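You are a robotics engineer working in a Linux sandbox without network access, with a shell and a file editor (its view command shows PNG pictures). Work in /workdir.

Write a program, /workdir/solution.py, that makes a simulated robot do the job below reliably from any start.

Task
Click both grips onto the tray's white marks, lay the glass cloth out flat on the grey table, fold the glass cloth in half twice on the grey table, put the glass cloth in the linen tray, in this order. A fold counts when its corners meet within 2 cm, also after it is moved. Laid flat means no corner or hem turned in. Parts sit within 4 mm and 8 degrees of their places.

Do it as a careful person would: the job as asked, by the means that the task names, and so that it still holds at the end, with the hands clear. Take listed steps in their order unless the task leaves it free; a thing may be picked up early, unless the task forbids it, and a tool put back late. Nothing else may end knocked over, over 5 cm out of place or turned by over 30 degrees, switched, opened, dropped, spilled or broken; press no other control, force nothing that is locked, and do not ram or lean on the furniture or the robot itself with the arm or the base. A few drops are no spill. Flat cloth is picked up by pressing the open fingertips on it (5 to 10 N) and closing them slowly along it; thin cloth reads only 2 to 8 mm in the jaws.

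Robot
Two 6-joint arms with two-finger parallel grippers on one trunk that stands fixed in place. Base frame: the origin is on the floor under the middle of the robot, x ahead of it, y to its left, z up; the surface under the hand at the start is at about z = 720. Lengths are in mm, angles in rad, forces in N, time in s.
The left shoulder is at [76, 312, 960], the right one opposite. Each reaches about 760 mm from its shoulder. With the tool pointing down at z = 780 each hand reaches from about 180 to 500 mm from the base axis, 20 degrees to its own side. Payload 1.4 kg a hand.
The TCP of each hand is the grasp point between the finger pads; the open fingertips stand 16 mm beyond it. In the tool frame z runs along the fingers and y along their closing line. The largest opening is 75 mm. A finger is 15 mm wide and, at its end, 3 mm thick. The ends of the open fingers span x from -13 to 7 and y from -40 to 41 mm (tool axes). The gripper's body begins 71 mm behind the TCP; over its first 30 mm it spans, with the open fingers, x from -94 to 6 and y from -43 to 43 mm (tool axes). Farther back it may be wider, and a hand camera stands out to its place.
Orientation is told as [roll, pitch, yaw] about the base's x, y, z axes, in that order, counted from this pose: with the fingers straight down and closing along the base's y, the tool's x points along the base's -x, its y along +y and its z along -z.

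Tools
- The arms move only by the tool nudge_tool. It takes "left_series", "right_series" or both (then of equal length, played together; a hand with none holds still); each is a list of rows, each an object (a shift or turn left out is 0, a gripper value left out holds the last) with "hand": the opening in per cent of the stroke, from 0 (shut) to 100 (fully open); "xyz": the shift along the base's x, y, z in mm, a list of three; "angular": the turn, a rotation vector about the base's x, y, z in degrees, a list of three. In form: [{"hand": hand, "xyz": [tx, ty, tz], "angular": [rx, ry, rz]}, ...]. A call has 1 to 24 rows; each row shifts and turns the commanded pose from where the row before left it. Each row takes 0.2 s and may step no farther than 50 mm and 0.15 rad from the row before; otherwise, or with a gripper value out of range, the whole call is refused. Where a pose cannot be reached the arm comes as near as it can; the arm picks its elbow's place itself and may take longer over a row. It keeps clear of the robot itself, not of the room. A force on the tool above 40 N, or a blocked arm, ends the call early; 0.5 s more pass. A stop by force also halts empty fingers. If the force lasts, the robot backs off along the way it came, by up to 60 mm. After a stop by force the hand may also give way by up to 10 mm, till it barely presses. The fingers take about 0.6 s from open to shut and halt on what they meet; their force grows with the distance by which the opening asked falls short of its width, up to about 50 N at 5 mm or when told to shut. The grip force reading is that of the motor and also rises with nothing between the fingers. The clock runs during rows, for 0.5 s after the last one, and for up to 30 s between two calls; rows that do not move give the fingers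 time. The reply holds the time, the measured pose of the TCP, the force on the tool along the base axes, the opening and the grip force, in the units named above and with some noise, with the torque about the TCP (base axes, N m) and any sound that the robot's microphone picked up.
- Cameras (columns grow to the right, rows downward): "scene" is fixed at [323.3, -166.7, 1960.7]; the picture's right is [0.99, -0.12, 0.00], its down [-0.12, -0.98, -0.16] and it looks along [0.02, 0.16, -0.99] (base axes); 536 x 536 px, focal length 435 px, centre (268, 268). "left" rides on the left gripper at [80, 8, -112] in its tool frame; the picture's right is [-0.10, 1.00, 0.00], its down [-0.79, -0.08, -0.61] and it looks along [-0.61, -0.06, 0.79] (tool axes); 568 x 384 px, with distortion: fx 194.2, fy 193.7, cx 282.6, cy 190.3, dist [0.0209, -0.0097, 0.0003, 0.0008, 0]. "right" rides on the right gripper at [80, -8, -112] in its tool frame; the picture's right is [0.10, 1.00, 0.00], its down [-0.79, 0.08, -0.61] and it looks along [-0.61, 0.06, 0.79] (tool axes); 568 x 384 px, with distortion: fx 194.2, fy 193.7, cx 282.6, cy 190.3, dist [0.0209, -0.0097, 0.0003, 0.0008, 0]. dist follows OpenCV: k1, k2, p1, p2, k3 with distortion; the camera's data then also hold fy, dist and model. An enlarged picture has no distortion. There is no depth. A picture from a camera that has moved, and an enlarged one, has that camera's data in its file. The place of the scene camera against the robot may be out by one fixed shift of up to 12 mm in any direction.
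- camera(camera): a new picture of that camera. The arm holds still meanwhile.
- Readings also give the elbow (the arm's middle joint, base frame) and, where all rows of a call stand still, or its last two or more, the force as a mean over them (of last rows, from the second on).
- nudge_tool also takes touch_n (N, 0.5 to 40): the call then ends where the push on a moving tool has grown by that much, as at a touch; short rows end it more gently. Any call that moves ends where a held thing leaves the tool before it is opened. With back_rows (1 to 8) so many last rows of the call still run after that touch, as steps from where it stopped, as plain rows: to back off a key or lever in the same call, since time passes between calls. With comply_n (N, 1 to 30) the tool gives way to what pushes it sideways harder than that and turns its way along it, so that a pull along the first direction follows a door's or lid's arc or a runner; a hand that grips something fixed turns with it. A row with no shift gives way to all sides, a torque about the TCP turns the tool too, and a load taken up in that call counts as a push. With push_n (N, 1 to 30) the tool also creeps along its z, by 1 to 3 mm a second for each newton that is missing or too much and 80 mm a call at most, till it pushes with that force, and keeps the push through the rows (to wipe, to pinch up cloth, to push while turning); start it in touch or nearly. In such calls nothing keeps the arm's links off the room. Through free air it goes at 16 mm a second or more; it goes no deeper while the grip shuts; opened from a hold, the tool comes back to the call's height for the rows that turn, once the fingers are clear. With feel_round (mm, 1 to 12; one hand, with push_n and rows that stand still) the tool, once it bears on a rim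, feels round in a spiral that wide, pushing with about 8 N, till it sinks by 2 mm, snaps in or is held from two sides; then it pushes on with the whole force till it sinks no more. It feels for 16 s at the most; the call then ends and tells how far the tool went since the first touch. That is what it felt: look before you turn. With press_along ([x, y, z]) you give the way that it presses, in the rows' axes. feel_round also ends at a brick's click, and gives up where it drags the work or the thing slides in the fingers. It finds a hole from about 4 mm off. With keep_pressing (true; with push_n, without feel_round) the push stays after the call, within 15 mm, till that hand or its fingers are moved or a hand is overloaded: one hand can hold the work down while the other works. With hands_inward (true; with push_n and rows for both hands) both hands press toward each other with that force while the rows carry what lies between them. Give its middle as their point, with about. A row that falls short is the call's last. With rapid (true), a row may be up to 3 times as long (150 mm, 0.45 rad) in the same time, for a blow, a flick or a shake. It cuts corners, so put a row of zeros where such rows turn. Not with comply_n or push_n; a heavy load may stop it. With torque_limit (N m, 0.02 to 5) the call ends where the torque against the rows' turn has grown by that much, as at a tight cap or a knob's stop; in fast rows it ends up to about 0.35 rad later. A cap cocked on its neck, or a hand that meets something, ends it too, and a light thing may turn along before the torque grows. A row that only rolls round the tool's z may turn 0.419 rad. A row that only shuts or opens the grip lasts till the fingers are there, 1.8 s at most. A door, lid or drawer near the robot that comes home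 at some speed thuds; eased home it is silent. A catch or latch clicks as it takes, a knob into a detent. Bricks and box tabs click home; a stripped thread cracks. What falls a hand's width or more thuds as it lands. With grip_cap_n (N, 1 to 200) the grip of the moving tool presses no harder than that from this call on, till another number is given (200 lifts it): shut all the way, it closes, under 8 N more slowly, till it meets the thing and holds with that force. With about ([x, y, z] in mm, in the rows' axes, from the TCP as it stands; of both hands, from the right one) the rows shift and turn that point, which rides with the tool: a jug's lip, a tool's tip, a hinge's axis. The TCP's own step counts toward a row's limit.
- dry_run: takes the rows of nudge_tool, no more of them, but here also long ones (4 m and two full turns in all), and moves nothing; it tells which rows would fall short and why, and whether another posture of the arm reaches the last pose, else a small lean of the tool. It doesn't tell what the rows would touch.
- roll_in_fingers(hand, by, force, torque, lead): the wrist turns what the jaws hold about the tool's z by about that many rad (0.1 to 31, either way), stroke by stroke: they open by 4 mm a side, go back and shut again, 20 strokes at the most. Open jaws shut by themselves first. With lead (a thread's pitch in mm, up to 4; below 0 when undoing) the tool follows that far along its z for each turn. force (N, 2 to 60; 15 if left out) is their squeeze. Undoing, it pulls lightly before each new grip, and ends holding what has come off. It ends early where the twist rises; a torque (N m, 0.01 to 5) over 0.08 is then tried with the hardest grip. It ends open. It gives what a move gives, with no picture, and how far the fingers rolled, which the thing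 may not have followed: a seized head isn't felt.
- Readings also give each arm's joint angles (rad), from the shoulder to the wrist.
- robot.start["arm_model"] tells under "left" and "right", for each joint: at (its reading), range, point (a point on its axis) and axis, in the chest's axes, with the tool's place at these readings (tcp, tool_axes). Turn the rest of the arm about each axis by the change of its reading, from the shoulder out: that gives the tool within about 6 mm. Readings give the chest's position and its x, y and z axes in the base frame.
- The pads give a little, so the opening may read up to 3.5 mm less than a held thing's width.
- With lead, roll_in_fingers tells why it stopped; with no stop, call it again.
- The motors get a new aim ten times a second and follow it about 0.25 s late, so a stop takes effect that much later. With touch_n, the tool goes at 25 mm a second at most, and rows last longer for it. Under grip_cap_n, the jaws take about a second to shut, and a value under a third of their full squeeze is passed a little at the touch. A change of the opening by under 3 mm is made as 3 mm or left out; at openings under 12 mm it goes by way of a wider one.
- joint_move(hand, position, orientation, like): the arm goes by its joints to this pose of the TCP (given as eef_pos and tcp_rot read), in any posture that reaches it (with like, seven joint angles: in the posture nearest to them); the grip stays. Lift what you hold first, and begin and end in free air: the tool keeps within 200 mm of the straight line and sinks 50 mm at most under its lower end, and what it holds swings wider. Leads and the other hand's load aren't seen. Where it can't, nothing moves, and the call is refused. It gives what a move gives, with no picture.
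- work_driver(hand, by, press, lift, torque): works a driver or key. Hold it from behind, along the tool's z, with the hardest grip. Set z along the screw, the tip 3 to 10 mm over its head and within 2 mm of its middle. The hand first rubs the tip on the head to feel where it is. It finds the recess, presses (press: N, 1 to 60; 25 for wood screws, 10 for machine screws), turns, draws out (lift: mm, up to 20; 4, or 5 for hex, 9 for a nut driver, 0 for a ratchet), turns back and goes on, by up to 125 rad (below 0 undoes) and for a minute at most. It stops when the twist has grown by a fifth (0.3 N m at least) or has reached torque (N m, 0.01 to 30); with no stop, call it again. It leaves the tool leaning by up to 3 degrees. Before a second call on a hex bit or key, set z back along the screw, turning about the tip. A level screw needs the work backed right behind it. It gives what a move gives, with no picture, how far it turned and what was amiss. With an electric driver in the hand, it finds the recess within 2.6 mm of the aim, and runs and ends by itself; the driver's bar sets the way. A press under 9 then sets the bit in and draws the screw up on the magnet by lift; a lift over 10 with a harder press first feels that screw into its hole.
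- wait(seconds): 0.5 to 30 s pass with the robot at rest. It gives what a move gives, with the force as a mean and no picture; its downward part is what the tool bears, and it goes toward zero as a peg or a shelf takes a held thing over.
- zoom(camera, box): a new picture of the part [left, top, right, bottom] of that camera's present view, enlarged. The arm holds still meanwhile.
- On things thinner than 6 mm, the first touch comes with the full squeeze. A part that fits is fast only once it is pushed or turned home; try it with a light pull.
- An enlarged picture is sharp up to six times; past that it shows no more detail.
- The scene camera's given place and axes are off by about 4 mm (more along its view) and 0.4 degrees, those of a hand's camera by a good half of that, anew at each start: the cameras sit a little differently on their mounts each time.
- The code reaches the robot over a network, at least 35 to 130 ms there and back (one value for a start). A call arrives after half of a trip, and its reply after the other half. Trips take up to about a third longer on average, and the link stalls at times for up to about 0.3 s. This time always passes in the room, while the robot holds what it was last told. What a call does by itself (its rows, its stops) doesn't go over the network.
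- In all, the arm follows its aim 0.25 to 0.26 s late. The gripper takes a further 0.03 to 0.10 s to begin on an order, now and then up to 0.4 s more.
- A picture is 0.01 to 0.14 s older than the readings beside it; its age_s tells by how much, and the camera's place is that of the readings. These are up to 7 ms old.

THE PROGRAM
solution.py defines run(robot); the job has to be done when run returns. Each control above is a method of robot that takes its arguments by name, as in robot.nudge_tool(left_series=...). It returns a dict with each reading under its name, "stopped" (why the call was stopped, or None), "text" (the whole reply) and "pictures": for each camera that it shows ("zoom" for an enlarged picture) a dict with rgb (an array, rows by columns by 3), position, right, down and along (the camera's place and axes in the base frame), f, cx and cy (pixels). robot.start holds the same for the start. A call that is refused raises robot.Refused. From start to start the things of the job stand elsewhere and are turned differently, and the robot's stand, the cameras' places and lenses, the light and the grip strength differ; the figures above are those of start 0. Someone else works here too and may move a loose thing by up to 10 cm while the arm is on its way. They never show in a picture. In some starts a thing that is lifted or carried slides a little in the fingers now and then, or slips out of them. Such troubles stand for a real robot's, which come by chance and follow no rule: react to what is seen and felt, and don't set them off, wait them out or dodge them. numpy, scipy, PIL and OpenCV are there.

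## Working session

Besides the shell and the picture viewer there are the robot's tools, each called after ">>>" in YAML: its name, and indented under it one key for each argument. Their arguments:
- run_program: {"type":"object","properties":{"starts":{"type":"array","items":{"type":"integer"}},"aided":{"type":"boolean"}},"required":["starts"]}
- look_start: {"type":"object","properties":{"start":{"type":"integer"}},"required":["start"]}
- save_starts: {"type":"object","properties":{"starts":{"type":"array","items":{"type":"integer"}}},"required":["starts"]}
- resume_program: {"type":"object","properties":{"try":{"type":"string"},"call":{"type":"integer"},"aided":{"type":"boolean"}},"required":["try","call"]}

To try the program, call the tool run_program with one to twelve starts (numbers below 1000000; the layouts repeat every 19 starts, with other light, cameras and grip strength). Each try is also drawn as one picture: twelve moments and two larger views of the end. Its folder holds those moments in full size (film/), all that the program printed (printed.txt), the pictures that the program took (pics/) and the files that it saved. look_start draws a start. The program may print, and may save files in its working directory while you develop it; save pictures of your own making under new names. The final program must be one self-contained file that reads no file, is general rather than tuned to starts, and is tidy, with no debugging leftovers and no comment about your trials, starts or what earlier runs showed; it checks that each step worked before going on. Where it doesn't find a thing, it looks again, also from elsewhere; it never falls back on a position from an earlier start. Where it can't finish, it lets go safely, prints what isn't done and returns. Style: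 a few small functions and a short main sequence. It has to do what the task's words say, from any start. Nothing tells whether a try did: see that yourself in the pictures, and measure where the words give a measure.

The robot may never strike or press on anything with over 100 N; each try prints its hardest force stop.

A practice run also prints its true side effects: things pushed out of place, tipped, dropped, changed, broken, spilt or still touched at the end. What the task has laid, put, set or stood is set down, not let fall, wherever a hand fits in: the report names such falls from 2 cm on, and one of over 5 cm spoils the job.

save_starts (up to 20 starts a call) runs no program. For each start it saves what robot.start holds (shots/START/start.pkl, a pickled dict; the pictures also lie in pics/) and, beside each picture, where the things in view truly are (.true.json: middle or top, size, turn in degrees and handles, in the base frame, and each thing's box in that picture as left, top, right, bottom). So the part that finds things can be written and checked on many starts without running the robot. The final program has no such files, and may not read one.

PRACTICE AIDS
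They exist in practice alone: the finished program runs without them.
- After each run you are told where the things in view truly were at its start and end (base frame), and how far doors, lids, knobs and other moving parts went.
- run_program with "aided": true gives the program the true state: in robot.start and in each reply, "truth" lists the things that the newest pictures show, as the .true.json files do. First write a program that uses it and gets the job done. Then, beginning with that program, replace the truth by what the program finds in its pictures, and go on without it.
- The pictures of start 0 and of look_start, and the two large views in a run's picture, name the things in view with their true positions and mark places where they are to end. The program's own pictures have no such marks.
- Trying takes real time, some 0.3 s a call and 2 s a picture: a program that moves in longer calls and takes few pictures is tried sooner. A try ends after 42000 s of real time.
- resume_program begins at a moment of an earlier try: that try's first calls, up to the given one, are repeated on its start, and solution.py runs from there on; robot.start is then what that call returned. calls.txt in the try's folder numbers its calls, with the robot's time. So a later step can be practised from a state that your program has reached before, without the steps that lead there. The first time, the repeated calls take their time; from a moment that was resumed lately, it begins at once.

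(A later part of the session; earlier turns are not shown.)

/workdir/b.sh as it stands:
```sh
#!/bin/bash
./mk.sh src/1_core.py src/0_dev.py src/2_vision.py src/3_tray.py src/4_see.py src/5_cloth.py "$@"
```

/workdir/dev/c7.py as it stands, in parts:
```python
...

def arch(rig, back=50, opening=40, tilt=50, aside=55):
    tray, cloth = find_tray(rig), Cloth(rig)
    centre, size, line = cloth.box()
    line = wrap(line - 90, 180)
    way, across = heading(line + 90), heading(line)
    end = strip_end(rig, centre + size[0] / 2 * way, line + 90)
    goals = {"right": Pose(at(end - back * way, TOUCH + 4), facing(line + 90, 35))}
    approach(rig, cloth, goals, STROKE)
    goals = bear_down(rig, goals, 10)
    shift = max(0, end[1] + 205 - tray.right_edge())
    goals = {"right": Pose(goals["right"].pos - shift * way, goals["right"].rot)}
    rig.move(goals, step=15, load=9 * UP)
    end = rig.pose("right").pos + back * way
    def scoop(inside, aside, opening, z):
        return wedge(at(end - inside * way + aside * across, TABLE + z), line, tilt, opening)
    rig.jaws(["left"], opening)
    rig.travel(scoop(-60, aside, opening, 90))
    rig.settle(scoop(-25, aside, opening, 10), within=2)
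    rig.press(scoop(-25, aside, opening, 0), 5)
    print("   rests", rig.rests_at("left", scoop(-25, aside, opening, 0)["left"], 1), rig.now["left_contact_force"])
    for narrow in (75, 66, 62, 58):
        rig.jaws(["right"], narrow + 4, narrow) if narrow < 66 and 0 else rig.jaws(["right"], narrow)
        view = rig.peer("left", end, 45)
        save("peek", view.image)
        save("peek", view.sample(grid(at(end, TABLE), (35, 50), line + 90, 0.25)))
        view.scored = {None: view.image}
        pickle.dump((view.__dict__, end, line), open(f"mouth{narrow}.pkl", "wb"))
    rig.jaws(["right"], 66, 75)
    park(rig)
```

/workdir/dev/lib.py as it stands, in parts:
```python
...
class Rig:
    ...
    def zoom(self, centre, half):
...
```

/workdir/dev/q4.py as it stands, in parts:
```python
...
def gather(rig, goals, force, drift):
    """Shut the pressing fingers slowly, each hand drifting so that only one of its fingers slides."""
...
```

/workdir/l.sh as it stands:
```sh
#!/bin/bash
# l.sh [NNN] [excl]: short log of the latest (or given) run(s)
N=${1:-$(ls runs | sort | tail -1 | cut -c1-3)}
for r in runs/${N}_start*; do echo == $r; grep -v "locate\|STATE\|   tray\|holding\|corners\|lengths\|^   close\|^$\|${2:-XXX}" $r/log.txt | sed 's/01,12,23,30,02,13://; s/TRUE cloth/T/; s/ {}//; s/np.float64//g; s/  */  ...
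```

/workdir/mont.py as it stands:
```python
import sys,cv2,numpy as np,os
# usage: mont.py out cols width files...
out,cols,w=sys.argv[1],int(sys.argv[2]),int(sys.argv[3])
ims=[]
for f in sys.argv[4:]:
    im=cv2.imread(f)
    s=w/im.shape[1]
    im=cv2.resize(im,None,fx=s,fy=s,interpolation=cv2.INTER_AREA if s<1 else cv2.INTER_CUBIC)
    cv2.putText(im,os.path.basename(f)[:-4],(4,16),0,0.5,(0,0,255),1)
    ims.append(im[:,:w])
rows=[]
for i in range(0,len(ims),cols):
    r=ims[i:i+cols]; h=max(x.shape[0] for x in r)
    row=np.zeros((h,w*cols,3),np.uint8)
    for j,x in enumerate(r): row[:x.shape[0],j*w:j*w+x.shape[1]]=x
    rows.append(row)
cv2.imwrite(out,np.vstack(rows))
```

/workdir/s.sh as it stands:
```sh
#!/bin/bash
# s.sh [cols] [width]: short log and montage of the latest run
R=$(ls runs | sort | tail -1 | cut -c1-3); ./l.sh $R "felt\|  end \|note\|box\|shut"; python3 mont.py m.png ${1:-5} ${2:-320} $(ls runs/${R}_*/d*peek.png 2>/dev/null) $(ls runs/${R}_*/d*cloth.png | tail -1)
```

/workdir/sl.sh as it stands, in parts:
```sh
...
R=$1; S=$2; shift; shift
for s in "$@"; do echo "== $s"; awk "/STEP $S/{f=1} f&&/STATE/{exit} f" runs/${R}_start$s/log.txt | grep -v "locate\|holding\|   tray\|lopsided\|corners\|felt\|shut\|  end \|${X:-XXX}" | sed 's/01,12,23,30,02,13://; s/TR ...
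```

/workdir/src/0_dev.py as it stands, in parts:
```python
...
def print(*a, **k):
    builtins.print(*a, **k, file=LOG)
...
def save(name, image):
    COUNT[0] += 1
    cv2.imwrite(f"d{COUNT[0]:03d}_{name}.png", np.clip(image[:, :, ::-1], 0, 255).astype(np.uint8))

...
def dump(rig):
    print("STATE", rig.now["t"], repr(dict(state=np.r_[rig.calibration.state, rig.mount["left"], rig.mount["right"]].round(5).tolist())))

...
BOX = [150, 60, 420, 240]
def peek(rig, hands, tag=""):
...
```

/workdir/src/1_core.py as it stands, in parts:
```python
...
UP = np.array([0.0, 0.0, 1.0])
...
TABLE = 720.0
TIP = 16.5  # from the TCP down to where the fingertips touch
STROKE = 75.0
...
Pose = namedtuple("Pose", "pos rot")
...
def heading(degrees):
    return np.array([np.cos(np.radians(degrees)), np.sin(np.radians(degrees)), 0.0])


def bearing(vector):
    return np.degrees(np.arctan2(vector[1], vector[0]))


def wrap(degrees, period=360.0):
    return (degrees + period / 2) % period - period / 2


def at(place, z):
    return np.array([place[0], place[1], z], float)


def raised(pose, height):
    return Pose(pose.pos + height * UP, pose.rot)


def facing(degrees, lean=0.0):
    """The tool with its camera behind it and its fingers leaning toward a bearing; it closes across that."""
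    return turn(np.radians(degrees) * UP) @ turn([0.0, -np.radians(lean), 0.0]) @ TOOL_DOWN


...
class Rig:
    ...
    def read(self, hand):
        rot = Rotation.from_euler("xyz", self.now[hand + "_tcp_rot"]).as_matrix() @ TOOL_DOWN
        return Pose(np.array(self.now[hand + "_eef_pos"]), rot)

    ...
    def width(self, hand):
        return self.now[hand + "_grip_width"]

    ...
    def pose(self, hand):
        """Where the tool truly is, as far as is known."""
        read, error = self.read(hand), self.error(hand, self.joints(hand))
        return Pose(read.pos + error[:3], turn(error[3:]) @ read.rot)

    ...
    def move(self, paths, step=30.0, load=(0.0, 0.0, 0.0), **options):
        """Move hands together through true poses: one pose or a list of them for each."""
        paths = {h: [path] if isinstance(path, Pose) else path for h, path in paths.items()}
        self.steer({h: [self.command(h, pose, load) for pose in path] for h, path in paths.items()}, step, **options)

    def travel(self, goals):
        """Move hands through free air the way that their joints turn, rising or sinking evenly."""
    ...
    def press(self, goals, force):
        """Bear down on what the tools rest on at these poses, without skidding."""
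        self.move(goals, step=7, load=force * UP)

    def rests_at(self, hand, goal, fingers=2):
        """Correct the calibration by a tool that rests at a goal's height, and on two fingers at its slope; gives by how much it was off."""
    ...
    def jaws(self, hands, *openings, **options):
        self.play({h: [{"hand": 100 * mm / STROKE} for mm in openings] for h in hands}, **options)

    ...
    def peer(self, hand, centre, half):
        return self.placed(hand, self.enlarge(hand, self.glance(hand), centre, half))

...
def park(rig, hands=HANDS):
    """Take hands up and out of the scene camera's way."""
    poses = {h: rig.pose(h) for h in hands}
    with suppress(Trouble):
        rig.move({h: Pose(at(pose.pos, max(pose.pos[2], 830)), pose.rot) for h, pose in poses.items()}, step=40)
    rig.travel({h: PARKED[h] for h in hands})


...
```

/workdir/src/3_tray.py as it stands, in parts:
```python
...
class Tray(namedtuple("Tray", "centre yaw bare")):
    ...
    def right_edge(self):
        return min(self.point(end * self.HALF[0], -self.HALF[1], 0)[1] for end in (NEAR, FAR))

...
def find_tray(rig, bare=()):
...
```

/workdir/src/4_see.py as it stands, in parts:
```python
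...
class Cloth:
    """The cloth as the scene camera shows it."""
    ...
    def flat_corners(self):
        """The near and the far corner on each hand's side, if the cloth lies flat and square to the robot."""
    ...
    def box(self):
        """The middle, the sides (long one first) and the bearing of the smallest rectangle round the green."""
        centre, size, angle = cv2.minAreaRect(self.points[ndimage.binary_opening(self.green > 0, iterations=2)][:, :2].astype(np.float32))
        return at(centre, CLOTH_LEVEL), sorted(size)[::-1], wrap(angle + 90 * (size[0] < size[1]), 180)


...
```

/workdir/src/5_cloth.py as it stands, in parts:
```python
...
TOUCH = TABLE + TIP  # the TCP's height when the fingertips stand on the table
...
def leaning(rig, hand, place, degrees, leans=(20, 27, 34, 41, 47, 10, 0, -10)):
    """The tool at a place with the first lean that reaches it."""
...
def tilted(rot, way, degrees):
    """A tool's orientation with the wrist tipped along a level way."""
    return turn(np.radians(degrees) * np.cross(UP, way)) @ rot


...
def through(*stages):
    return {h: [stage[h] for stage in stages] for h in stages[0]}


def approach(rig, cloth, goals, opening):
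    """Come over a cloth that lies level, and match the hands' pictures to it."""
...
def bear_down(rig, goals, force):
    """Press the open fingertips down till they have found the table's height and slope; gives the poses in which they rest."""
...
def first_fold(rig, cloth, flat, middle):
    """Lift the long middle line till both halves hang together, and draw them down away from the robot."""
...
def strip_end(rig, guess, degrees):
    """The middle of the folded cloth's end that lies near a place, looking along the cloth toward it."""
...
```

View /workdir/m.png

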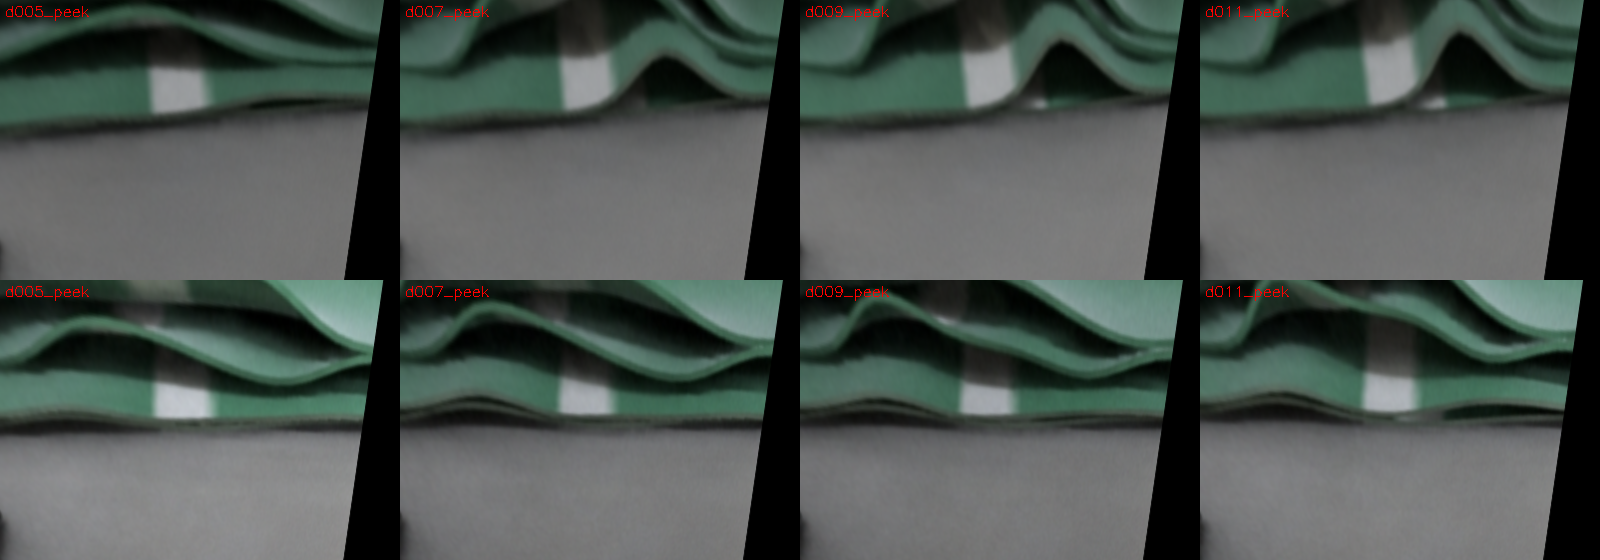

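```bash
cd /workdir && python3 - <<'E'
s=open('dev/c7.py').read()
s=s.replace("aside=55):","aside=55, force=20, lean=35):").replace("facing(line + 90, 35)","facing(line + 90, lean)")
s=s.replace("    end = rig.pose(\"right\").pos + back * way\n","    goals = bear_down2(rig, goals, force)\n    end = rig.pose(\"right\").pos + back * way\n")
s=s.replace("(75, 66, 62, 58)","(75, 66, 60, 54)")
s=s.replace("def arch(",'''def bear_down2(rig, goals, force):
    for _ in range(3):
        goals = {h: Pose(at(rig.pose(h).pos, goal.pos[2]), goal.rot) for h, goal in goals.items()}
        with suppress(Trouble):
            rig.press(goals, force)
        misses = [rig.rests_at(h, goal) for h, goal in goals.items()]
        print("      felt", [(round(m[0], 1), round(np.degrees(m[1]), 2)) for m in misses], [rig.now[h + "_contact_force"] for h in goals], [rig.pose(h).pos - goal.pos for h, goal in goals.items()])
    return goals

def arch(''')
s=s.replace('        view = rig.peer(','        print("   w", rig.width("right"), rig.now["right_contact_force"], rig.now["right_ft_torque"], rig.now["right_grip_force"], rig.pose("right").pos)\n        view = rig.peer(')
s=s.replace('    rig.jaws(["right"], 66, 75)','    peek(rig, ["right"])\n    rig.jaws(["right"], 66, 75)')
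open('dev/c7.py','w').write(s)
E
./x4.py c7 "lambda rig: arch(rig)" 110_start41:7 110_start43:6 110_start44:8
```

```text
110_start41 resume at ['432', '425.2', 's', 'nudge_tool']
110_start43 resume at ['350', '339.9', 's', 'nudge_tool']
110_start44 resume at ['511', '503.3', 's', 'nudge_tool']
built
```

>>> resume_program:
  try: "110_start41"
  call: 432
  aided: true

```text
start 41: the program ran to its end; ended at 463 s after 41 calls; force stops 0; side effects: none; picture: runs/136_start41/film.png
truly, at the start (base frame, mm): linen tray middle [454.0, 299.0, 740.0], turned -93.0 degrees; tray grip middle [405.0, 321.0, 736.0], turned -93.0 degrees; tray grip middle [503.0, 276.0, 736.0], turned -93.0 degrees; glass cloth middle [489.0, -218.0, 738.0], its own corners [[434.0, -104.0, 721.0], [576.0, -128.0, 721.0], [482.0, -250.0, 743.0], [325.0, -310.0, 722.0]], 30% lying open; grey table top [597.0, -11.0, 720.0], turned -90.0 degrees; linen tray top [454.0, 299.0, 725.0], turned -3.0 degrees
truly, at the end (base frame, mm): linen tray middle [448.0, 301.0, 740.0], turned -92.0 degrees; tray grip middle [285.0, 307.0, 759.0], turned -92.0 degrees; tray grip middle [611.0, 295.0, 759.0], turned -93.0 degrees; glass cloth middle [457.0, -113.0, 724.0], its own corners [[386.0, 13.0, 723.0], [389.0, 9.0, 721.0], [399.0, 7.0, 726.0], [392.0, 9.0, 724.0]], 26% lying open; grey table top [597.0, -11.0, 720.0], turned -90.0 degrees; linen tray top [448.0, 301.0, 725.0], turned -2.0 degrees
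FAILED Trouble('stopped in row 1 (right hand): the held thing left the tool; the commanded pose is now the measured one')
```

>>> resume_program:
  try: "110_start43"
  call: 350
  aided: true

```text
start 43: the program ran to its end; ended at 382 s after 49 calls; force stops 0; side effects: none; picture: runs/137_start43/film.png
truly, at the start (base frame, mm): linen tray middle [447.0, 250.0, 740.0], turned -99.0 degrees; tray grip middle [401.0, 278.0, 736.0], turned -99.0 degrees; tray grip middle [493.0, 222.0, 736.0], turned -99.0 degrees; glass cloth middle [489.0, -268.0, 738.0], its own corners [[434.0, -154.0, 721.0], [576.0, -178.0, 721.0], [482.0, -300.0, 743.0], [325.0, -360.0, 722.0]], 30% lying open; grey table top [597.0, -61.0, 720.0], turned -90.0 degrees; linen tray top [447.0, 250.0, 725.0], turned -9.0 degrees
truly, at the end (base frame, mm): linen tray middle [447.0, 253.0, 740.0], turned -99.0 degrees; tray grip middle [285.0, 277.0, 759.0], turned -99.0 degrees; tray grip middle [608.0, 228.0, 759.0], turned -99.0 degrees; glass cloth middle [421.0, -205.0, 723.0], its own corners [[335.0, -86.0, 722.0], [342.0, -87.0, 721.0], [354.0, -89.0, 733.0], [350.0, -86.0, 730.0]], 27% lying open; grey table top [597.0, -61.0, 720.0], turned -90.0 degrees; linen tray top [447.0, 253.0, 725.0], turned -9.0 degrees
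```

```bash
cd /workdir && grep -h "felt\|  w \|TRUE\|Trouble\|Error" runs/13[67]_*/log.txt | sed 's/np.float64//g' | cut -c1-170; python3 mont.py m.png 5 380 $(for r in runs/13[67]_*; do ls $r/d*peek.png | awk 'NR%2==0 || NR==9'; done)
```

```text
   TRUE cloth [[338, 91, 723], [342, 89, 721], [351, 84, 726], [345, 87, 724]] 0.26 740.0 01,12,23,30,02,13: [ 4.9 11.4  7.   8.1 15.1  4.7] {}
      felt [((5.6), (-0.56))] [13.1] [array([ 0.4,  0.6, -0.4])]
      felt [((0.6), (-0.29))] [14.5] [array([ 0.4,  1. , -0. ])]
      felt [((9.8), (-1.69))] [[-5.0, -4.1, 29.4]] [array([ 6. , 11. , -0.5])]
      felt [((2.4), (0.13))] [[-6.1, -5.1, 32.7]] [array([10.4,  9. , -0.3])]
      felt [((0.5), (0.13))] [[-6.4, -3.8, 33.8]] [array([11.5,  7.4, -0.1])]
   w 74.6 [-5.6, -4.3, 33.0] [0.08, -0.77, -0.1] 0.1 [458.1 -21.1 740.5]
   w 65.0 [-2.9, -3.2, 31.7] [0.03, 0.02, 0.05] 2.0 [462.  -20.6 740.3]
   w 59.5 [-2.3, -2.9, 30.9] [-0.04, 0.1, 0.04] 3.5 [462.9 -20.1 740.4]
    raise Trouble(self.now["stopped"] or "a place is out of reach")
<run_path>.Trouble: stopped in row 1 (right hand): the held thing left the tool; the commanded pose is now the measured one
   TRUE cloth [[386, 13, 723], [389, 9, 721], [399, 7, 726], [392, 9, 724]] 0.26 742.0 01,12,23,30,02,13: [ 5.4 11.4  7.5  7.3 14.6  4.2] {}
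   TRUE cloth [[343, 20, 722], [351, 19, 721], [363, 18, 732], [358, 21, 729]] 0.26 739.0 01,12,23,30,02,13: [ 8.1 16.3  6.6 16.6 22.4 10.8] {}
      felt [((5.6), (-0.53))] [10.6] [array([-0.1, -1.3, -0.4])]
      felt [((0.8), (-0.31))] [12.5] [array([ 0.9,  0.9, -0.1])]
      felt [((5.3), (-0.79))] [[-2.8, -0.8, 24.0]] [array([ 4.1,  6.2, -0.3])]
      felt [((1.1), (-1.57))] [[-5.3, -5.2, 27.9]] [array([6. , 3.5, 0. ])]
      felt [((2.2), (-2.11))] [[-4.8, -3.9, 28.5]] [array([ 7.7,  2. , -0.1])]
   w 74.4 [-4.5, -3.1, 28.9] [0.12, -0.81, -0.1] 0.0 [ 452.8 -146.7  740.7]
   w 65.9 [-3.9, -3.5, 27.8] [0.04, -0.7, -0.09] 0.2 [ 456.9 -146.2  741.2]
   w 59.4 [-3.5, -3.8, 26.8] [0.07, -0.6, -0.11] 0.0 [ 459.2 -146.1  741.4]
   w 54.0 [-3.0, -3.7, 27.8] [0.06, -0.59, -0.05] 0.1 [ 461.1 -146.4  741.7]
   TRUE cloth [[335, -86, 722], [342, -87, 721], [354, -89, 733], [350, -86, 730]] 0.27 739.0 01,12,23,30,02,13: [ 7.1 17.1  5.8 17.  22.2 12.1] {}
```

View /workdir/m.png

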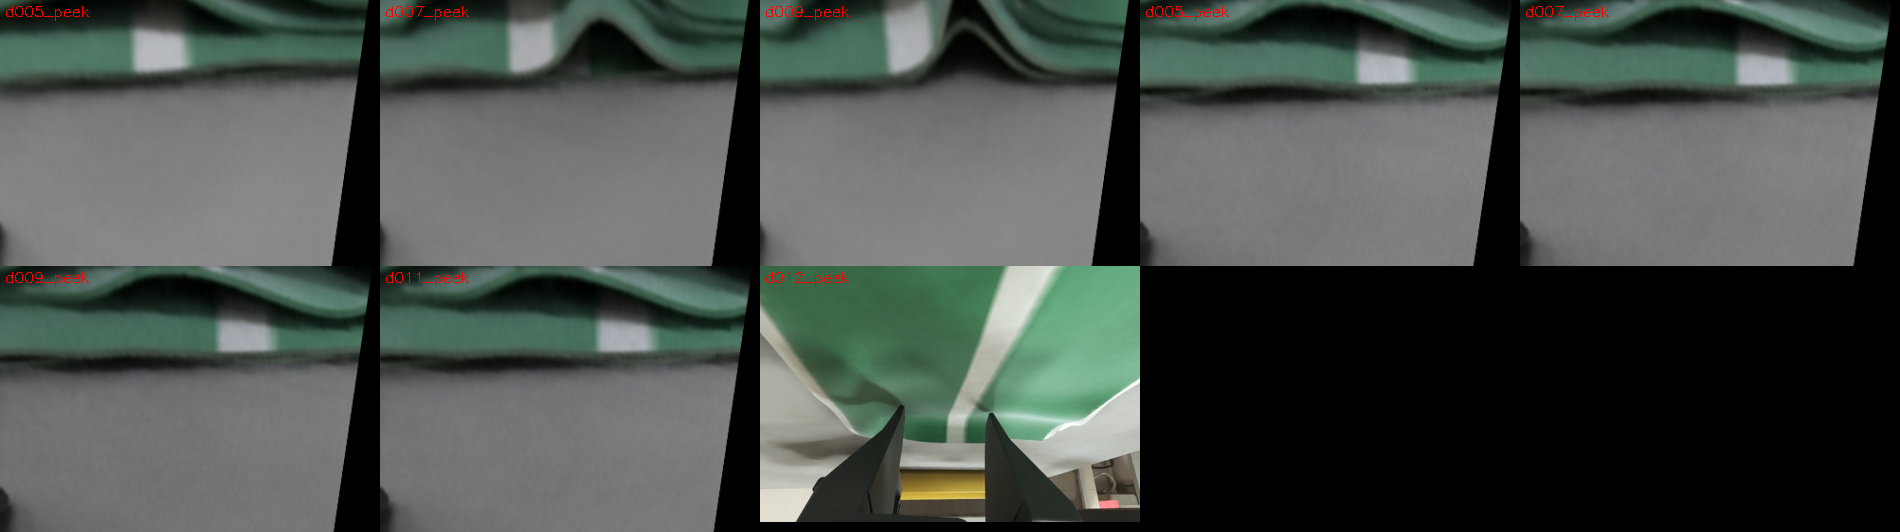

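```bash
cd /workdir
cat > dev/c8.py <<'E'
BOX[:] = [190, 100, 400, 240]
def wedge(place, degrees, tilt, opening):
    rot = tilted(facing(degrees, 0), heading(degrees + 90), tilt)
    return {"left": Pose(place - TIP * rot[:, 2] - opening / 2 * rot[:, 1], rot)}

def scoop(rig, push=10, gap=8, stages=((10, 3, 2), (20, 8, 5), (30, 14, 9), (35, 16, 22))):
    tray, cloth = find_tray(rig), Cloth(rig)
    centre, size, line = cloth.box()
    line = wrap(line - 90, 180)
    way, across = heading(line + 90), heading(line)
    end = strip_end(rig, centre + size[0] / 2 * way, line + 90) - 8 * across
    goals = wedge(at(end + gap * way, TABLE), line, 3.0, STROKE)
    approach(rig, cloth, goals, STROKE)
    goals = bear_down(rig, goals, 12)
    peek(rig, ["left"], "pressed")
    opening = STROKE - gap - push
    rig.jaws(["left"], *np.linspace(STROKE, opening, 4)[1:])
    peek(rig, ["left"], "buckled")
    pose = rig.pose("left")
    tip = at(pose.pos + TIP * pose.rot[:, 2] + opening / 2 * pose.rot[:, 1], TABLE)
    for tilt, up, inside in stages:
        with suppress(Trouble):
            rig.move(wedge(tip + up * UP - inside * way, line, tilt, opening), step=10)
        pose = rig.pose("left")
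        peek(rig, ["left"], f"tip {(pose.pos + TIP * pose.rot[:, 2] + opening / 2 * pose.rot[:, 1] - tip).round(1)}")
    openings = np.linspace(opening, 12, 4)[1:]
    with suppress(Trouble):
        rig.move(through(*(wedge(tip + up * UP - inside * way, line, tilt, o) for o in openings)), openings=openings)
    rig.jaws(["left"], 0)
    peek(rig, ["left"], f"shut {rig.width('left')}")
    rig.move({"left": raised(rig.pose("left"), 25)})
    peek(rig, ["left"], f"up {rig.width('left')}")
E
./x4.py c8 "lambda rig: scoop(rig)" 110_start41:7 110_start43:6 110_start44:8
```

```text
110_start41 resume at ['432', '425.2', 's', 'nudge_tool']
110_start43 resume at ['350', '339.9', 's', 'nudge_tool']
110_start44 resume at ['511', '503.3', 's', 'nudge_tool']
built
```

>>> resume_program:
  try: "110_start41"
  call: 432
  aided: true

```text
start 41: the program ran to its end; ended at 447 s after 28 calls; force stops 0; side effects: none; picture: runs/138_start41/film.png
truly, at the start (base frame, mm): linen tray middle [454.0, 299.0, 740.0], turned -93.0 degrees; tray grip middle [405.0, 321.0, 736.0], turned -93.0 degrees; tray grip middle [503.0, 276.0, 736.0], turned -93.0 degrees; glass cloth middle [489.0, -218.0, 738.0], its own corners [[434.0, -104.0, 721.0], [576.0, -128.0, 721.0], [482.0, -250.0, 743.0], [325.0, -310.0, 722.0]], 30% lying open; grey table top [597.0, -11.0, 720.0], turned -90.0 degrees; linen tray top [454.0, 299.0, 725.0], turned -3.0 degrees
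truly, at the end (base frame, mm): linen tray middle [448.0, 301.0, 740.0], turned -92.0 degrees; tray grip middle [285.0, 307.0, 759.0], turned -92.0 degrees; tray grip middle [611.0, 295.0, 759.0], turned -93.0 degrees; glass cloth middle [424.0, -22.0, 723.0], its own corners [[337.0, 95.0, 723.0], [340.0, 93.0, 721.0], [350.0, 92.0, 727.0], [344.0, 94.0, 724.0]], 26% lying open; grey table top [597.0, -11.0, 720.0], turned -90.0 degrees; linen tray top [448.0, 301.0, 725.0], turned -2.0 degrees
FAILED Trouble('stopped in row 3 (left hand): the held thing left the tool; the commanded pose is now the measured one')
```

```bash
cd /workdir && ./s.sh 4 450
```

```text
== runs/138_start41
 T [[338, 91, 723], [342, 89, 721], [351, 84, 726], [345, 87, 724]] 0.26 740.0 [ 4.9 11.4 7. 8.1 15.1 4.7]
 peek pressed [[426, 79, 738]] c0 [338 91 723] 0-3 [-7 4 -1] 1-2 [-9 4 -5] 0-1 [-4 2 2] 3-2 [-6 2 -2]
e 1302, in scoop
 rig.jaws(["left"], *np.linspace(STROKE, opening, 4)[1:])
 ~~~~~~~~^^^^^^^^^^^^^^^^^^^^^^^^^^^^^^^^^^^^^^^^^^^^^^^^
 File "solution.py", line 270, in jaws
 self.play({h: [{"hand": 100 * mm / STROKE} for mm in openings] for h in hands}, **options)
 ~~~~~~~~~^^^^^^^^^^^^^^^^^^^^^^^^^^^^^^^^^^^^^^^^^^^^^^^^^^^^^^^^^^^^^^^^^^^^^^^^^^^^^^^^^
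 File "solution.py", line 205, in play
 raise Trouble(self.now["stopped"] or "a place is out of reach")
<run_path>.Trouble: stopped in row 3 (left hand): the held thing left the tool; the commanded pose is now the measured one
 T [[337, 95, 723], [340, 93, 721], [350, 92, 727], [344, 94, 724]] 0.26 740.0 [ 4.1 11.7 7. 7.1 13.9 5.1]
```

View /workdir/m.png

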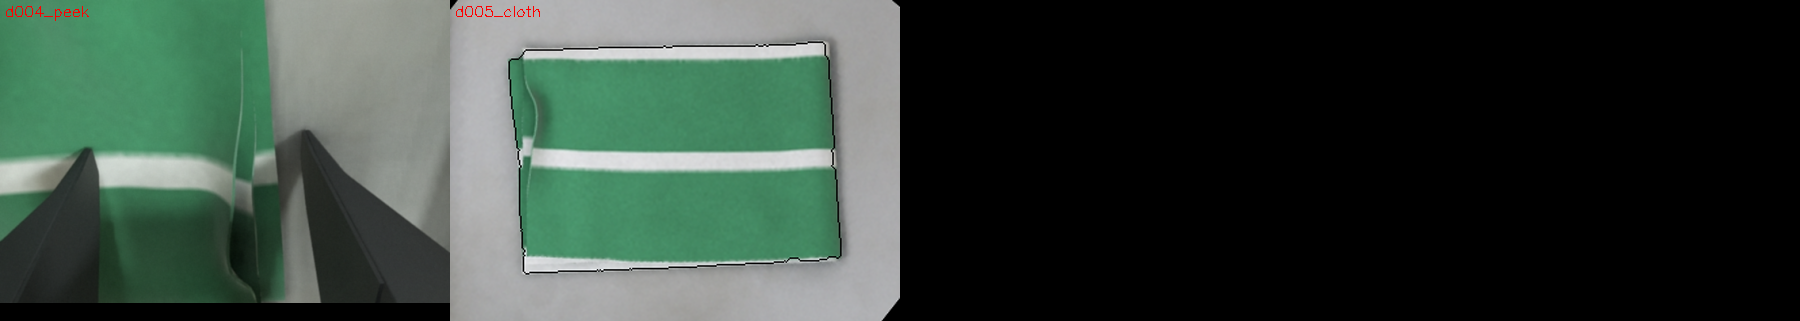

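```bash
cd /workdir && python3 - <<'E'
s=open('dev/c8.py').read()
s=s.replace("    rig.jaws([\"left\"], *np.linspace(STROKE, opening, 4)[1:])\n","    gather(rig, goals, opening, 12)\n")
s=s.replace("def scoop(",'''def gather(rig, goals, narrow, force):
    for _ in range(6):
        try:
            rig.press(goals, force)
            rig.jaws(list(goals), *np.arange(max(rig.width(h) for h in goals) - 7, narrow + 3, -7), narrow)
            return
        except Trouble as t:
            print("   stop", rig.width("left"))

def scoop(''')
open('dev/c8.py','w').write(s)
E
./x4.py c8 "lambda rig: scoop(rig)" 110_start41:7 110_start43:6 110_start44:8
```

```text
110_start41 resume at ['432', '425.2', 's', 'nudge_tool']
110_start43 resume at ['350', '339.9', 's', 'nudge_tool']
110_start44 resume at ['511', '503.3', 's', 'nudge_tool']
built
```

>>> resume_program:
  try: "110_start41"
  call: 432
  aided: true

```text
start 41: the program ran to its end; ended at 451 s after 47 calls; force stops 0; side effects: glass cloth is still touched; picture: runs/139_start41/film.png
truly, at the start (base frame, mm): linen tray middle [454.0, 299.0, 740.0], turned -93.0 degrees; tray grip middle [405.0, 321.0, 736.0], turned -93.0 degrees; tray grip middle [503.0, 276.0, 736.0], turned -93.0 degrees; glass cloth middle [489.0, -218.0, 738.0], its own corners [[434.0, -104.0, 721.0], [576.0, -128.0, 721.0], [482.0, -250.0, 743.0], [325.0, -310.0, 722.0]], 30% lying open; grey table top [597.0, -11.0, 720.0], turned -90.0 degrees; linen tray top [454.0, 299.0, 725.0], turned -3.0 degrees
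truly, at the end (base frame, mm): linen tray middle [448.0, 301.0, 740.0], turned -92.0 degrees; tray grip middle [285.0, 307.0, 759.0], turned -92.0 degrees; tray grip middle [611.0, 295.0, 759.0], turned -93.0 degrees; glass cloth middle [423.0, -21.0, 730.0], its own corners [[349.0, 96.0, 742.0], [359.0, 94.0, 732.0], [352.0, 80.0, 776.0], [347.0, 85.0, 775.0]], 24% lying open; grey table top [597.0, -11.0, 720.0], turned -90.0 degrees; linen tray top [448.0, 301.0, 725.0], turned -2.0 degrees
```

```bash
cd /workdir && ./s.sh 4 450
```

```text
== runs/139_start41
 T [[338, 91, 723], [342, 89, 721], [351, 84, 726], [345, 87, 724]] 0.26 740.0 [ 4.9 11.4 7. 8.1 15.1 4.7]
 peek pressed [[426, 77, 738]] c0 [338 91 723] 0-3 [-7 4 -1] 1-2 [-9 4 -5] 0-1 [-4 2 2] 3-2 [-6 2 -2]
 peek buckled [[425, 74, 739]] c0 [339 98 723] 0-3 [-8 3 -1] 1-2 [-10 2 -9] 0-1 [-3 3 2] 3-2 [-5 2 -6]
 peek tip [ 1.3 -0. 3.4] [[426, 76, 744]] c0 [339 98 723] 0-3 [-8 3 -1] 1-2 [-10 3 -9] 0-1 [-3 3 2] 3-2 [-5 3 -6]
 peek tip [-0.3 -3.8 4.3] [[425, 76, 749]] c0 [339 97 723] 0-3 [-8 2 -2] 1-2 [-9 3 -9] 0-1 [-4 2 2] 3-2 [-5 3 -5]
 peek tip [-3.1 -9.4 9.3] [[422, 75, 758]] c0 [339 97 728] 0-3 [-8 4 -6] 1-2 [-10 5 -20] 0-1 [-4 3 7] 3-2 [-6 4 -7]
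 peek tip [ -0.8 -21.8 13.9] [[425, 65, 764]] c0 [347 97 722] 0-3 [ -2 4 -20] 1-2 [ -5 6 -25] 0-1 [-2 3 1] 3-2 [-5 5 -4]
 peek up 4.5 [[423, 81, 771]] c0 [349 96 742] 0-3 [ 2 11 -33] 1-2 [ 7 14 -44] 0-1 [-10 2 10] 3-2 [-5 5 -1]
 T [[349, 96, 742], [359, 94, 732], [352, 80, 776], [347, 85, 775]] 0.24 780.0 [14.3 46.7 7.1 34.8 37.7 45.5]
```

View /workdir/m.png

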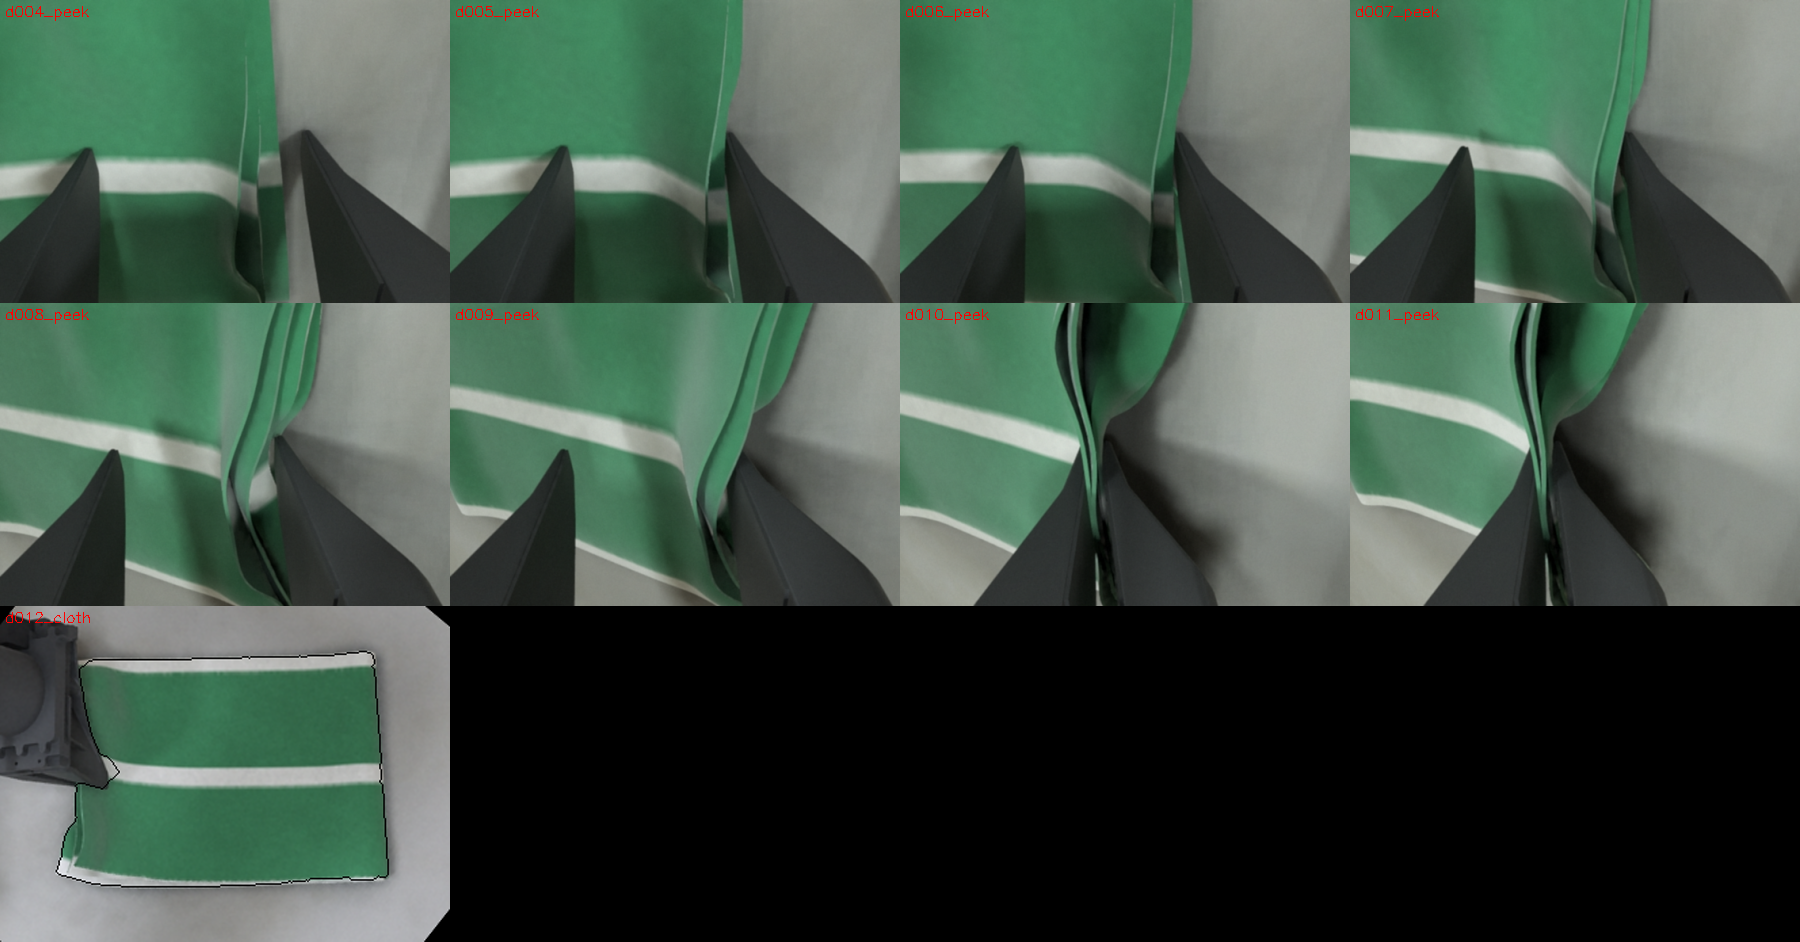

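```bash
cd /workdir && ./x4.py c8 "lambda rig: scoop(rig, push=6, stages=((15, 10, 1), (30, 20, 2), (42, 30, 4), (45, 32, 14), (45, 26, 26)))" 110_start41:7 110_start43:6 110_start44:8
```

```text
110_start41 resume at ['432', '425.2', 's', 'nudge_tool']
110_start43 resume at ['350', '339.9', 's', 'nudge_tool']
110_start44 resume at ['511', '503.3', 's', 'nudge_tool']
built
```

>>> resume_program:
  try: "110_start41"
  call: 432
  aided: true

```text
start 41: the program ran to its end; ended at 455 s after 52 calls; force stops 0; side effects: none; picture: runs/140_start41/film.png
truly, at the start (base frame, mm): linen tray middle [454.0, 299.0, 740.0], turned -93.0 degrees; tray grip middle [405.0, 321.0, 736.0], turned -93.0 degrees; tray grip middle [503.0, 276.0, 736.0], turned -93.0 degrees; glass cloth middle [489.0, -218.0, 738.0], its own corners [[434.0, -104.0, 721.0], [576.0, -128.0, 721.0], [482.0, -250.0, 743.0], [325.0, -310.0, 722.0]], 30% lying open; grey table top [597.0, -11.0, 720.0], turned -90.0 degrees; linen tray top [454.0, 299.0, 725.0], turned -3.0 degrees
truly, at the end (base frame, mm): linen tray middle [448.0, 301.0, 740.0], turned -92.0 degrees; tray grip middle [285.0, 307.0, 759.0], turned -92.0 degrees; tray grip middle [611.0, 295.0, 759.0], turned -93.0 degrees; glass cloth middle [424.0, -22.0, 723.0], its own corners [[338.0, 96.0, 723.0], [341.0, 94.0, 721.0], [352.0, 93.0, 727.0], [345.0, 96.0, 724.0]], 27% lying open; grey table top [597.0, -11.0, 720.0], turned -90.0 degrees; linen tray top [448.0, 301.0, 725.0], turned -2.0 degrees
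```

```bash
cd /workdir && ./s.sh 5 380
```

```text
== runs/140_start41
 T [[338, 91, 723], [342, 89, 721], [351, 84, 726], [345, 87, 724]] 0.26 740.0 [ 4.9 11.4 7. 8.1 15.1 4.7]
 peek pressed [[426, 79, 738]] c0 [338 91 723] 0-3 [-7 3 -1] 1-2 [-9 4 -5] 0-1 [-4 2 2] 3-2 [-6 3 -2]
 stop 62.1
 peek buckled [[424, 76, 739]] c0 [338 96 723] 0-3 [-8 2 -1] 1-2 [-9 1 -5] 0-1 [-4 3 2] 3-2 [-5 2 -2]
 peek tip [ 0.9 -1.1 4.3] [[425, 79, 748]] c0 [338 96 723] 0-3 [-8 2 -1] 1-2 [-9 1 -5] 0-1 [-4 3 2] 3-2 [-5 2 -2]
 peek tip [ 1.5 -2.8 13.1] [[425, 84, 762]] c0 [339 96 724] 0-3 [-7 1 -1] 1-2 [-9 2 -7] 0-1 [-3 2 3] 3-2 [-5 3 -3]
 peek tip [ 0.7 -4.3 23.5] [[425, 89, 776]] c0 [339 95 731] 0-3 [-8 1 -2] 1-2 [-11 3 -15] 0-1 [-2 1 10] 3-2 [-5 3 -3]
 peek tip [ 3.9 -13.5 27.3] [[427, 82, 780]] c0 [340 87 746] 0-3 [-8 1 -1] 1-2 [-13 10 -27] 0-1 [-1 -7 25] 3-2 [-6 2 -1]
 peek tip [ 2.6 -26.5 21.9] [[426, 69, 775]] c0 [342 74 752] 0-3 [-10 -2 -3] 1-2 [-16 22 -35] 0-1 [ 1 -20 31] 3-2 [-5 4 -1]
 peek up 0.0 [[430, 84, 774]] c0 [338 96 723] 0-3 [-7 0 -1] 1-2 [-11 1 -6] 0-1 [-3 2 2] 3-2 [-7 3 -3]
 T [[338, 96, 723], [341, 94, 721], [352, 93, 727], [345, 96, 724]] 0.27 740.0 [ 4.1 12.6 8.2 7.1 14.9 5.4]
```

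View /workdir/m.png

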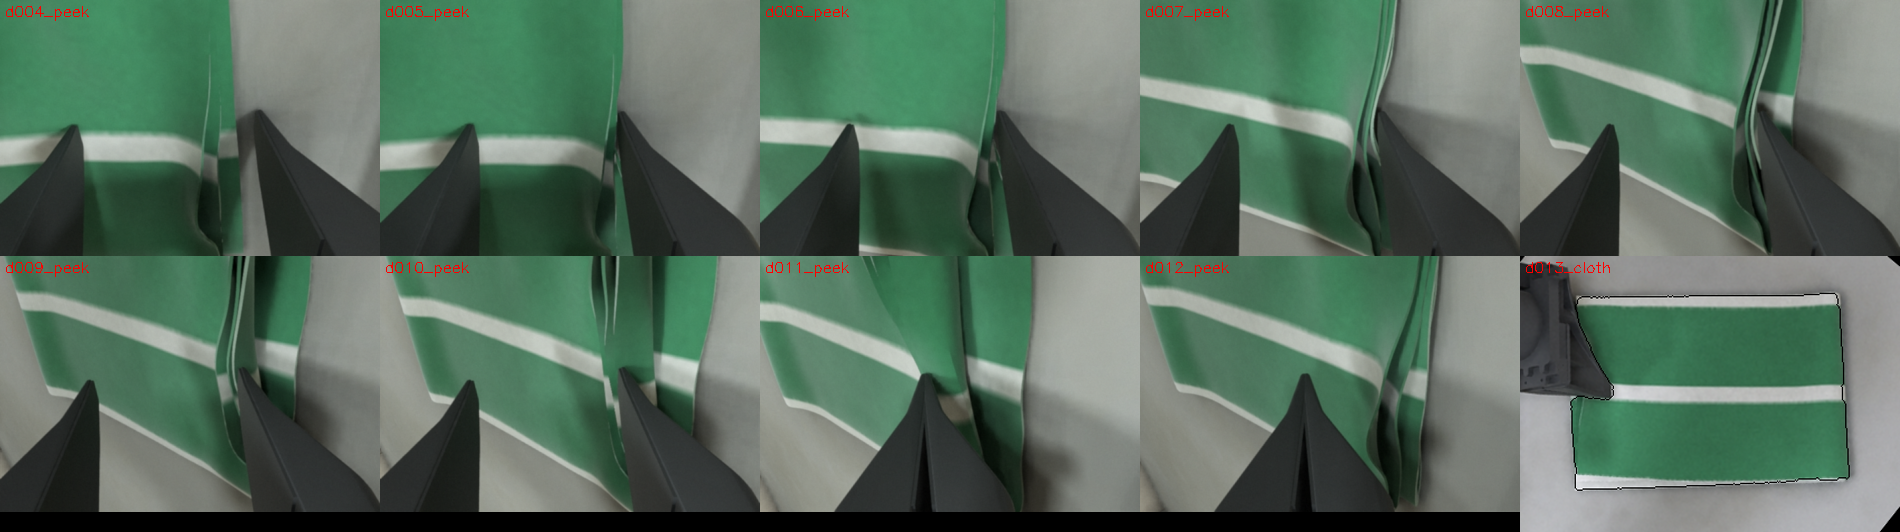

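```bash
cd /workdir
./st.py 100; ls runs | grep ^100; cat nog.sh
cat > dev/p1.py <<'E'
BOX[:] = [150, 60, 420, 240]
def gather(rig, goals, narrow, force):
    for _ in range(6):
        with suppress(Trouble):
            rig.press(goals, force)
            rig.jaws(list(goals), *np.arange(max(rig.width(h) for h in goals) - 7, narrow + 3, -7), narrow)
            return

def crease_lip(rig, cloth, flat, narrow=22):
    near, far = flat["left"]
    line = bearing(far - near)
    way = heading(line + 90)
    edge = strip_end(rig, near + 0.75 * (far - near), line + 90)
    goal = leaning(rig, "left", at(edge - 18 * way, TOUCH), line, (10, 20, 0, 27))
    goals = {"left": Pose(goal.pos, tilted(goal.rot, way, 1.0))}
    approach(rig, cloth, goals, 48)
    goals = bear_down(rig, goals, 10)
    peek(rig, ["left"], "pressed")
    gather(rig, goals, narrow, 10)
    peek(rig, ["left"], "gathered")
    rig.jaws(["left"], narrow + 8)
    rig.move({"left": [raised(rig.pose("left"), height) for height in (0, 45)]}, step=12)
    peek(rig, ["left"], "up")
    park(rig, ["left"])

def side_look(rig, cloth):
    centre, size, line = cloth.box()
    line = wrap(line - 90, 180)
    way = heading(line + 90)
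    end = strip_end(rig, centre + size[0] / 2 * way, line + 90)
    rig.jaws(["left"], 60)
    rig.travel({"left": Pose(at(end + 30 * way + 60 * heading(line), TABLE + 70), tilted(facing(line), way, 50))})
    view = rig.peer("left", end, 60)
    save("peek", np.rot90(view.image, -1))
    park(rig, ["left"])

def chain(rig, narrow=22):
    tray, cloth = find_tray(rig), Cloth(rig)
    middle = min(-60, tray.right_edge() - 300)
    crease_lip(rig, cloth, cloth.flat_corners(), narrow)
    cloth = Cloth(rig); dump(rig)
    first_fold(rig, cloth, cloth.flat_corners(), middle)
    cloth = Cloth(rig); dump(rig)
    side_look(rig, cloth)
E
./x4.py p1 "lambda rig: chain(rig)" $(for d in runs/100_start*; do echo $(basename $d):3; done)
```

```text
100_start0 t 308.4 grips ; spread 0.42 h62 ; spread w2.8 w2.3 0.97 h13 ; fold1 w2.8/2.5 [-8,4,1][-4,11,0] 9/12 ; fold2 w4.1 [-17,11,-18][-12,12,-22] 27/28|9/6|33/22 ; stow w4.1 !the fingers do not hold the cloth. [-8,7,-28][-4,2,-30] 30/30|9/4|33/28 ; stow w4.6 [2,3,-22][7,-3,-26] 22/27|6/4|25/24
100_start1 t 288.5 grips ; spread 0.42 h63 ; spread w2.6 w2.0 1.0 h6 ; fold1 w2.6/2.0 [-10,3,0][-9,1,1] 10/9 ; fold2 w5.8 [-4,4,-4][-4,6,-7] 7/10|10/12|18/7 ; stow w5.8 [4,4,-3][16,2,-12] 6/20|14/13|13/20
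100_start3 t 276.2 grips ; spread 0.42 h62 ; spread w0.0 w1.7 w2.8 0.98 h8 ; fold1 w2.8/1.7 [11,18,0][-38,12,0] 21/40 ; fold2 w2.8 [15,13,-2][-31,-6,-11] 20/33|19/38|27/7 ; stow w4.5 [-7,18,0][0,-25,-8] 19/26|18/33|20/8
100_start4 t 264.8 grips ; spread 0.41 h56 ; spread w2.1 w2.8 0.98 h9 ; fold1 w2.4/2.4 [-6,12,1][-19,6,0] 13/20 ; fold2 w2.8 [-22,3,-9][-32,-1,-18] 24/37|13/19|42/21 ; stow w5.6 [1,-16,-3][6,-21,-13] 16/25|12/17|33/12
100_start6 t 253.6 grips ; spread 0.41 h64 ; spread w2.2 w2.0 0.97 h12 ; fold1 w2.2/2.2 [-9,26,0][-7,6,6] 28/11 ; fold2 w8.0 [-7,-1,-8][-6,-21,-22] 11/31|27/17|27/28 ; stow w7.4 [31,-13,5][29,-7,-2] 34/30|9/3|34/30
100_start7 t 280.4 grips ; spread 0.39 h68 ; spread w1.7 w2.6 0.97 h19 ; spread w3.1 w2.6 0.95 h24 ; spread !the corner is no longer there. 0.95 h24 ; spread !the corner is no longer there. 0.95 h24 ; spread !the corner is no longer there. 0.95 h23 ; spread !the corner is no longer there. 0.95 h23 ; spread !the corner is no longer there. 0.95 h23 ; spread !the corner is no longer there. ?
100_start8 t 317.2 grips ; spread 0.41 h63 ; spread w2.7 !the corner is no longer there. 0.43 h60 ; spread w2.4 w2.0 0.97 h11 ; fold1 w2.7/2.4 [-7,5,1][-10,9,0] 9/13 ; fold2 w5.4 [-8,6,-4][-13,3,-7] 11/15|9/13|23/5 ; stow w5.1 [-1,-1,-2][9,-5,-8] 2/13|10/9|11/9
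100_start10 t 291.5 grips ; spread 0.41 h62 ; spread w1.8 w2.3 0.99 h7 ; fold1 w2.5/2.5 [-26,6,0][-34,9,0] 27/35 ; fold2 w4.8 [-19,8,-13][19,8,-22] 24/30|28/15|26/16 ; stow w4.1 !the fingers do not hold the cloth. [-11,3,-26][27,-7,-31] 28/42|34/8|32/34 ; stow w4.8 [-1,-18,0][17,13,-4] 18/22|29/10|10/18
100_start0
100_start1
100_start10
100_start3
100_start4
100_start6
100_start7
100_start8
#!/bin/bash
# full chain without the grips
sed 's/^        fit_grips(rig)$/        pass/' src/6_main.py > dev/_nog.py && ./b.sh dev/_nog.py
100_start0 resume at ['115', '134.8', 's', 'nudge_tool']
100_start1 resume at ['114', '129.7', 's', 'nudge_tool']
100_start10 resume at ['106', '124.6', 's', 'nudge_tool']
100_start3 resume at ['135', '141.8', 's', 'nudge_tool']
100_start4 resume at ['110', '126.7', 's', 'nudge_tool']
100_start6 resume at ['112', '124.3', 's', 'nudge_tool']
100_start7 resume at ['111', '123.3', 's', 'nudge_tool']
100_start8 resume at ['85', '99.9', 's', 'nudge_tool']
built
```

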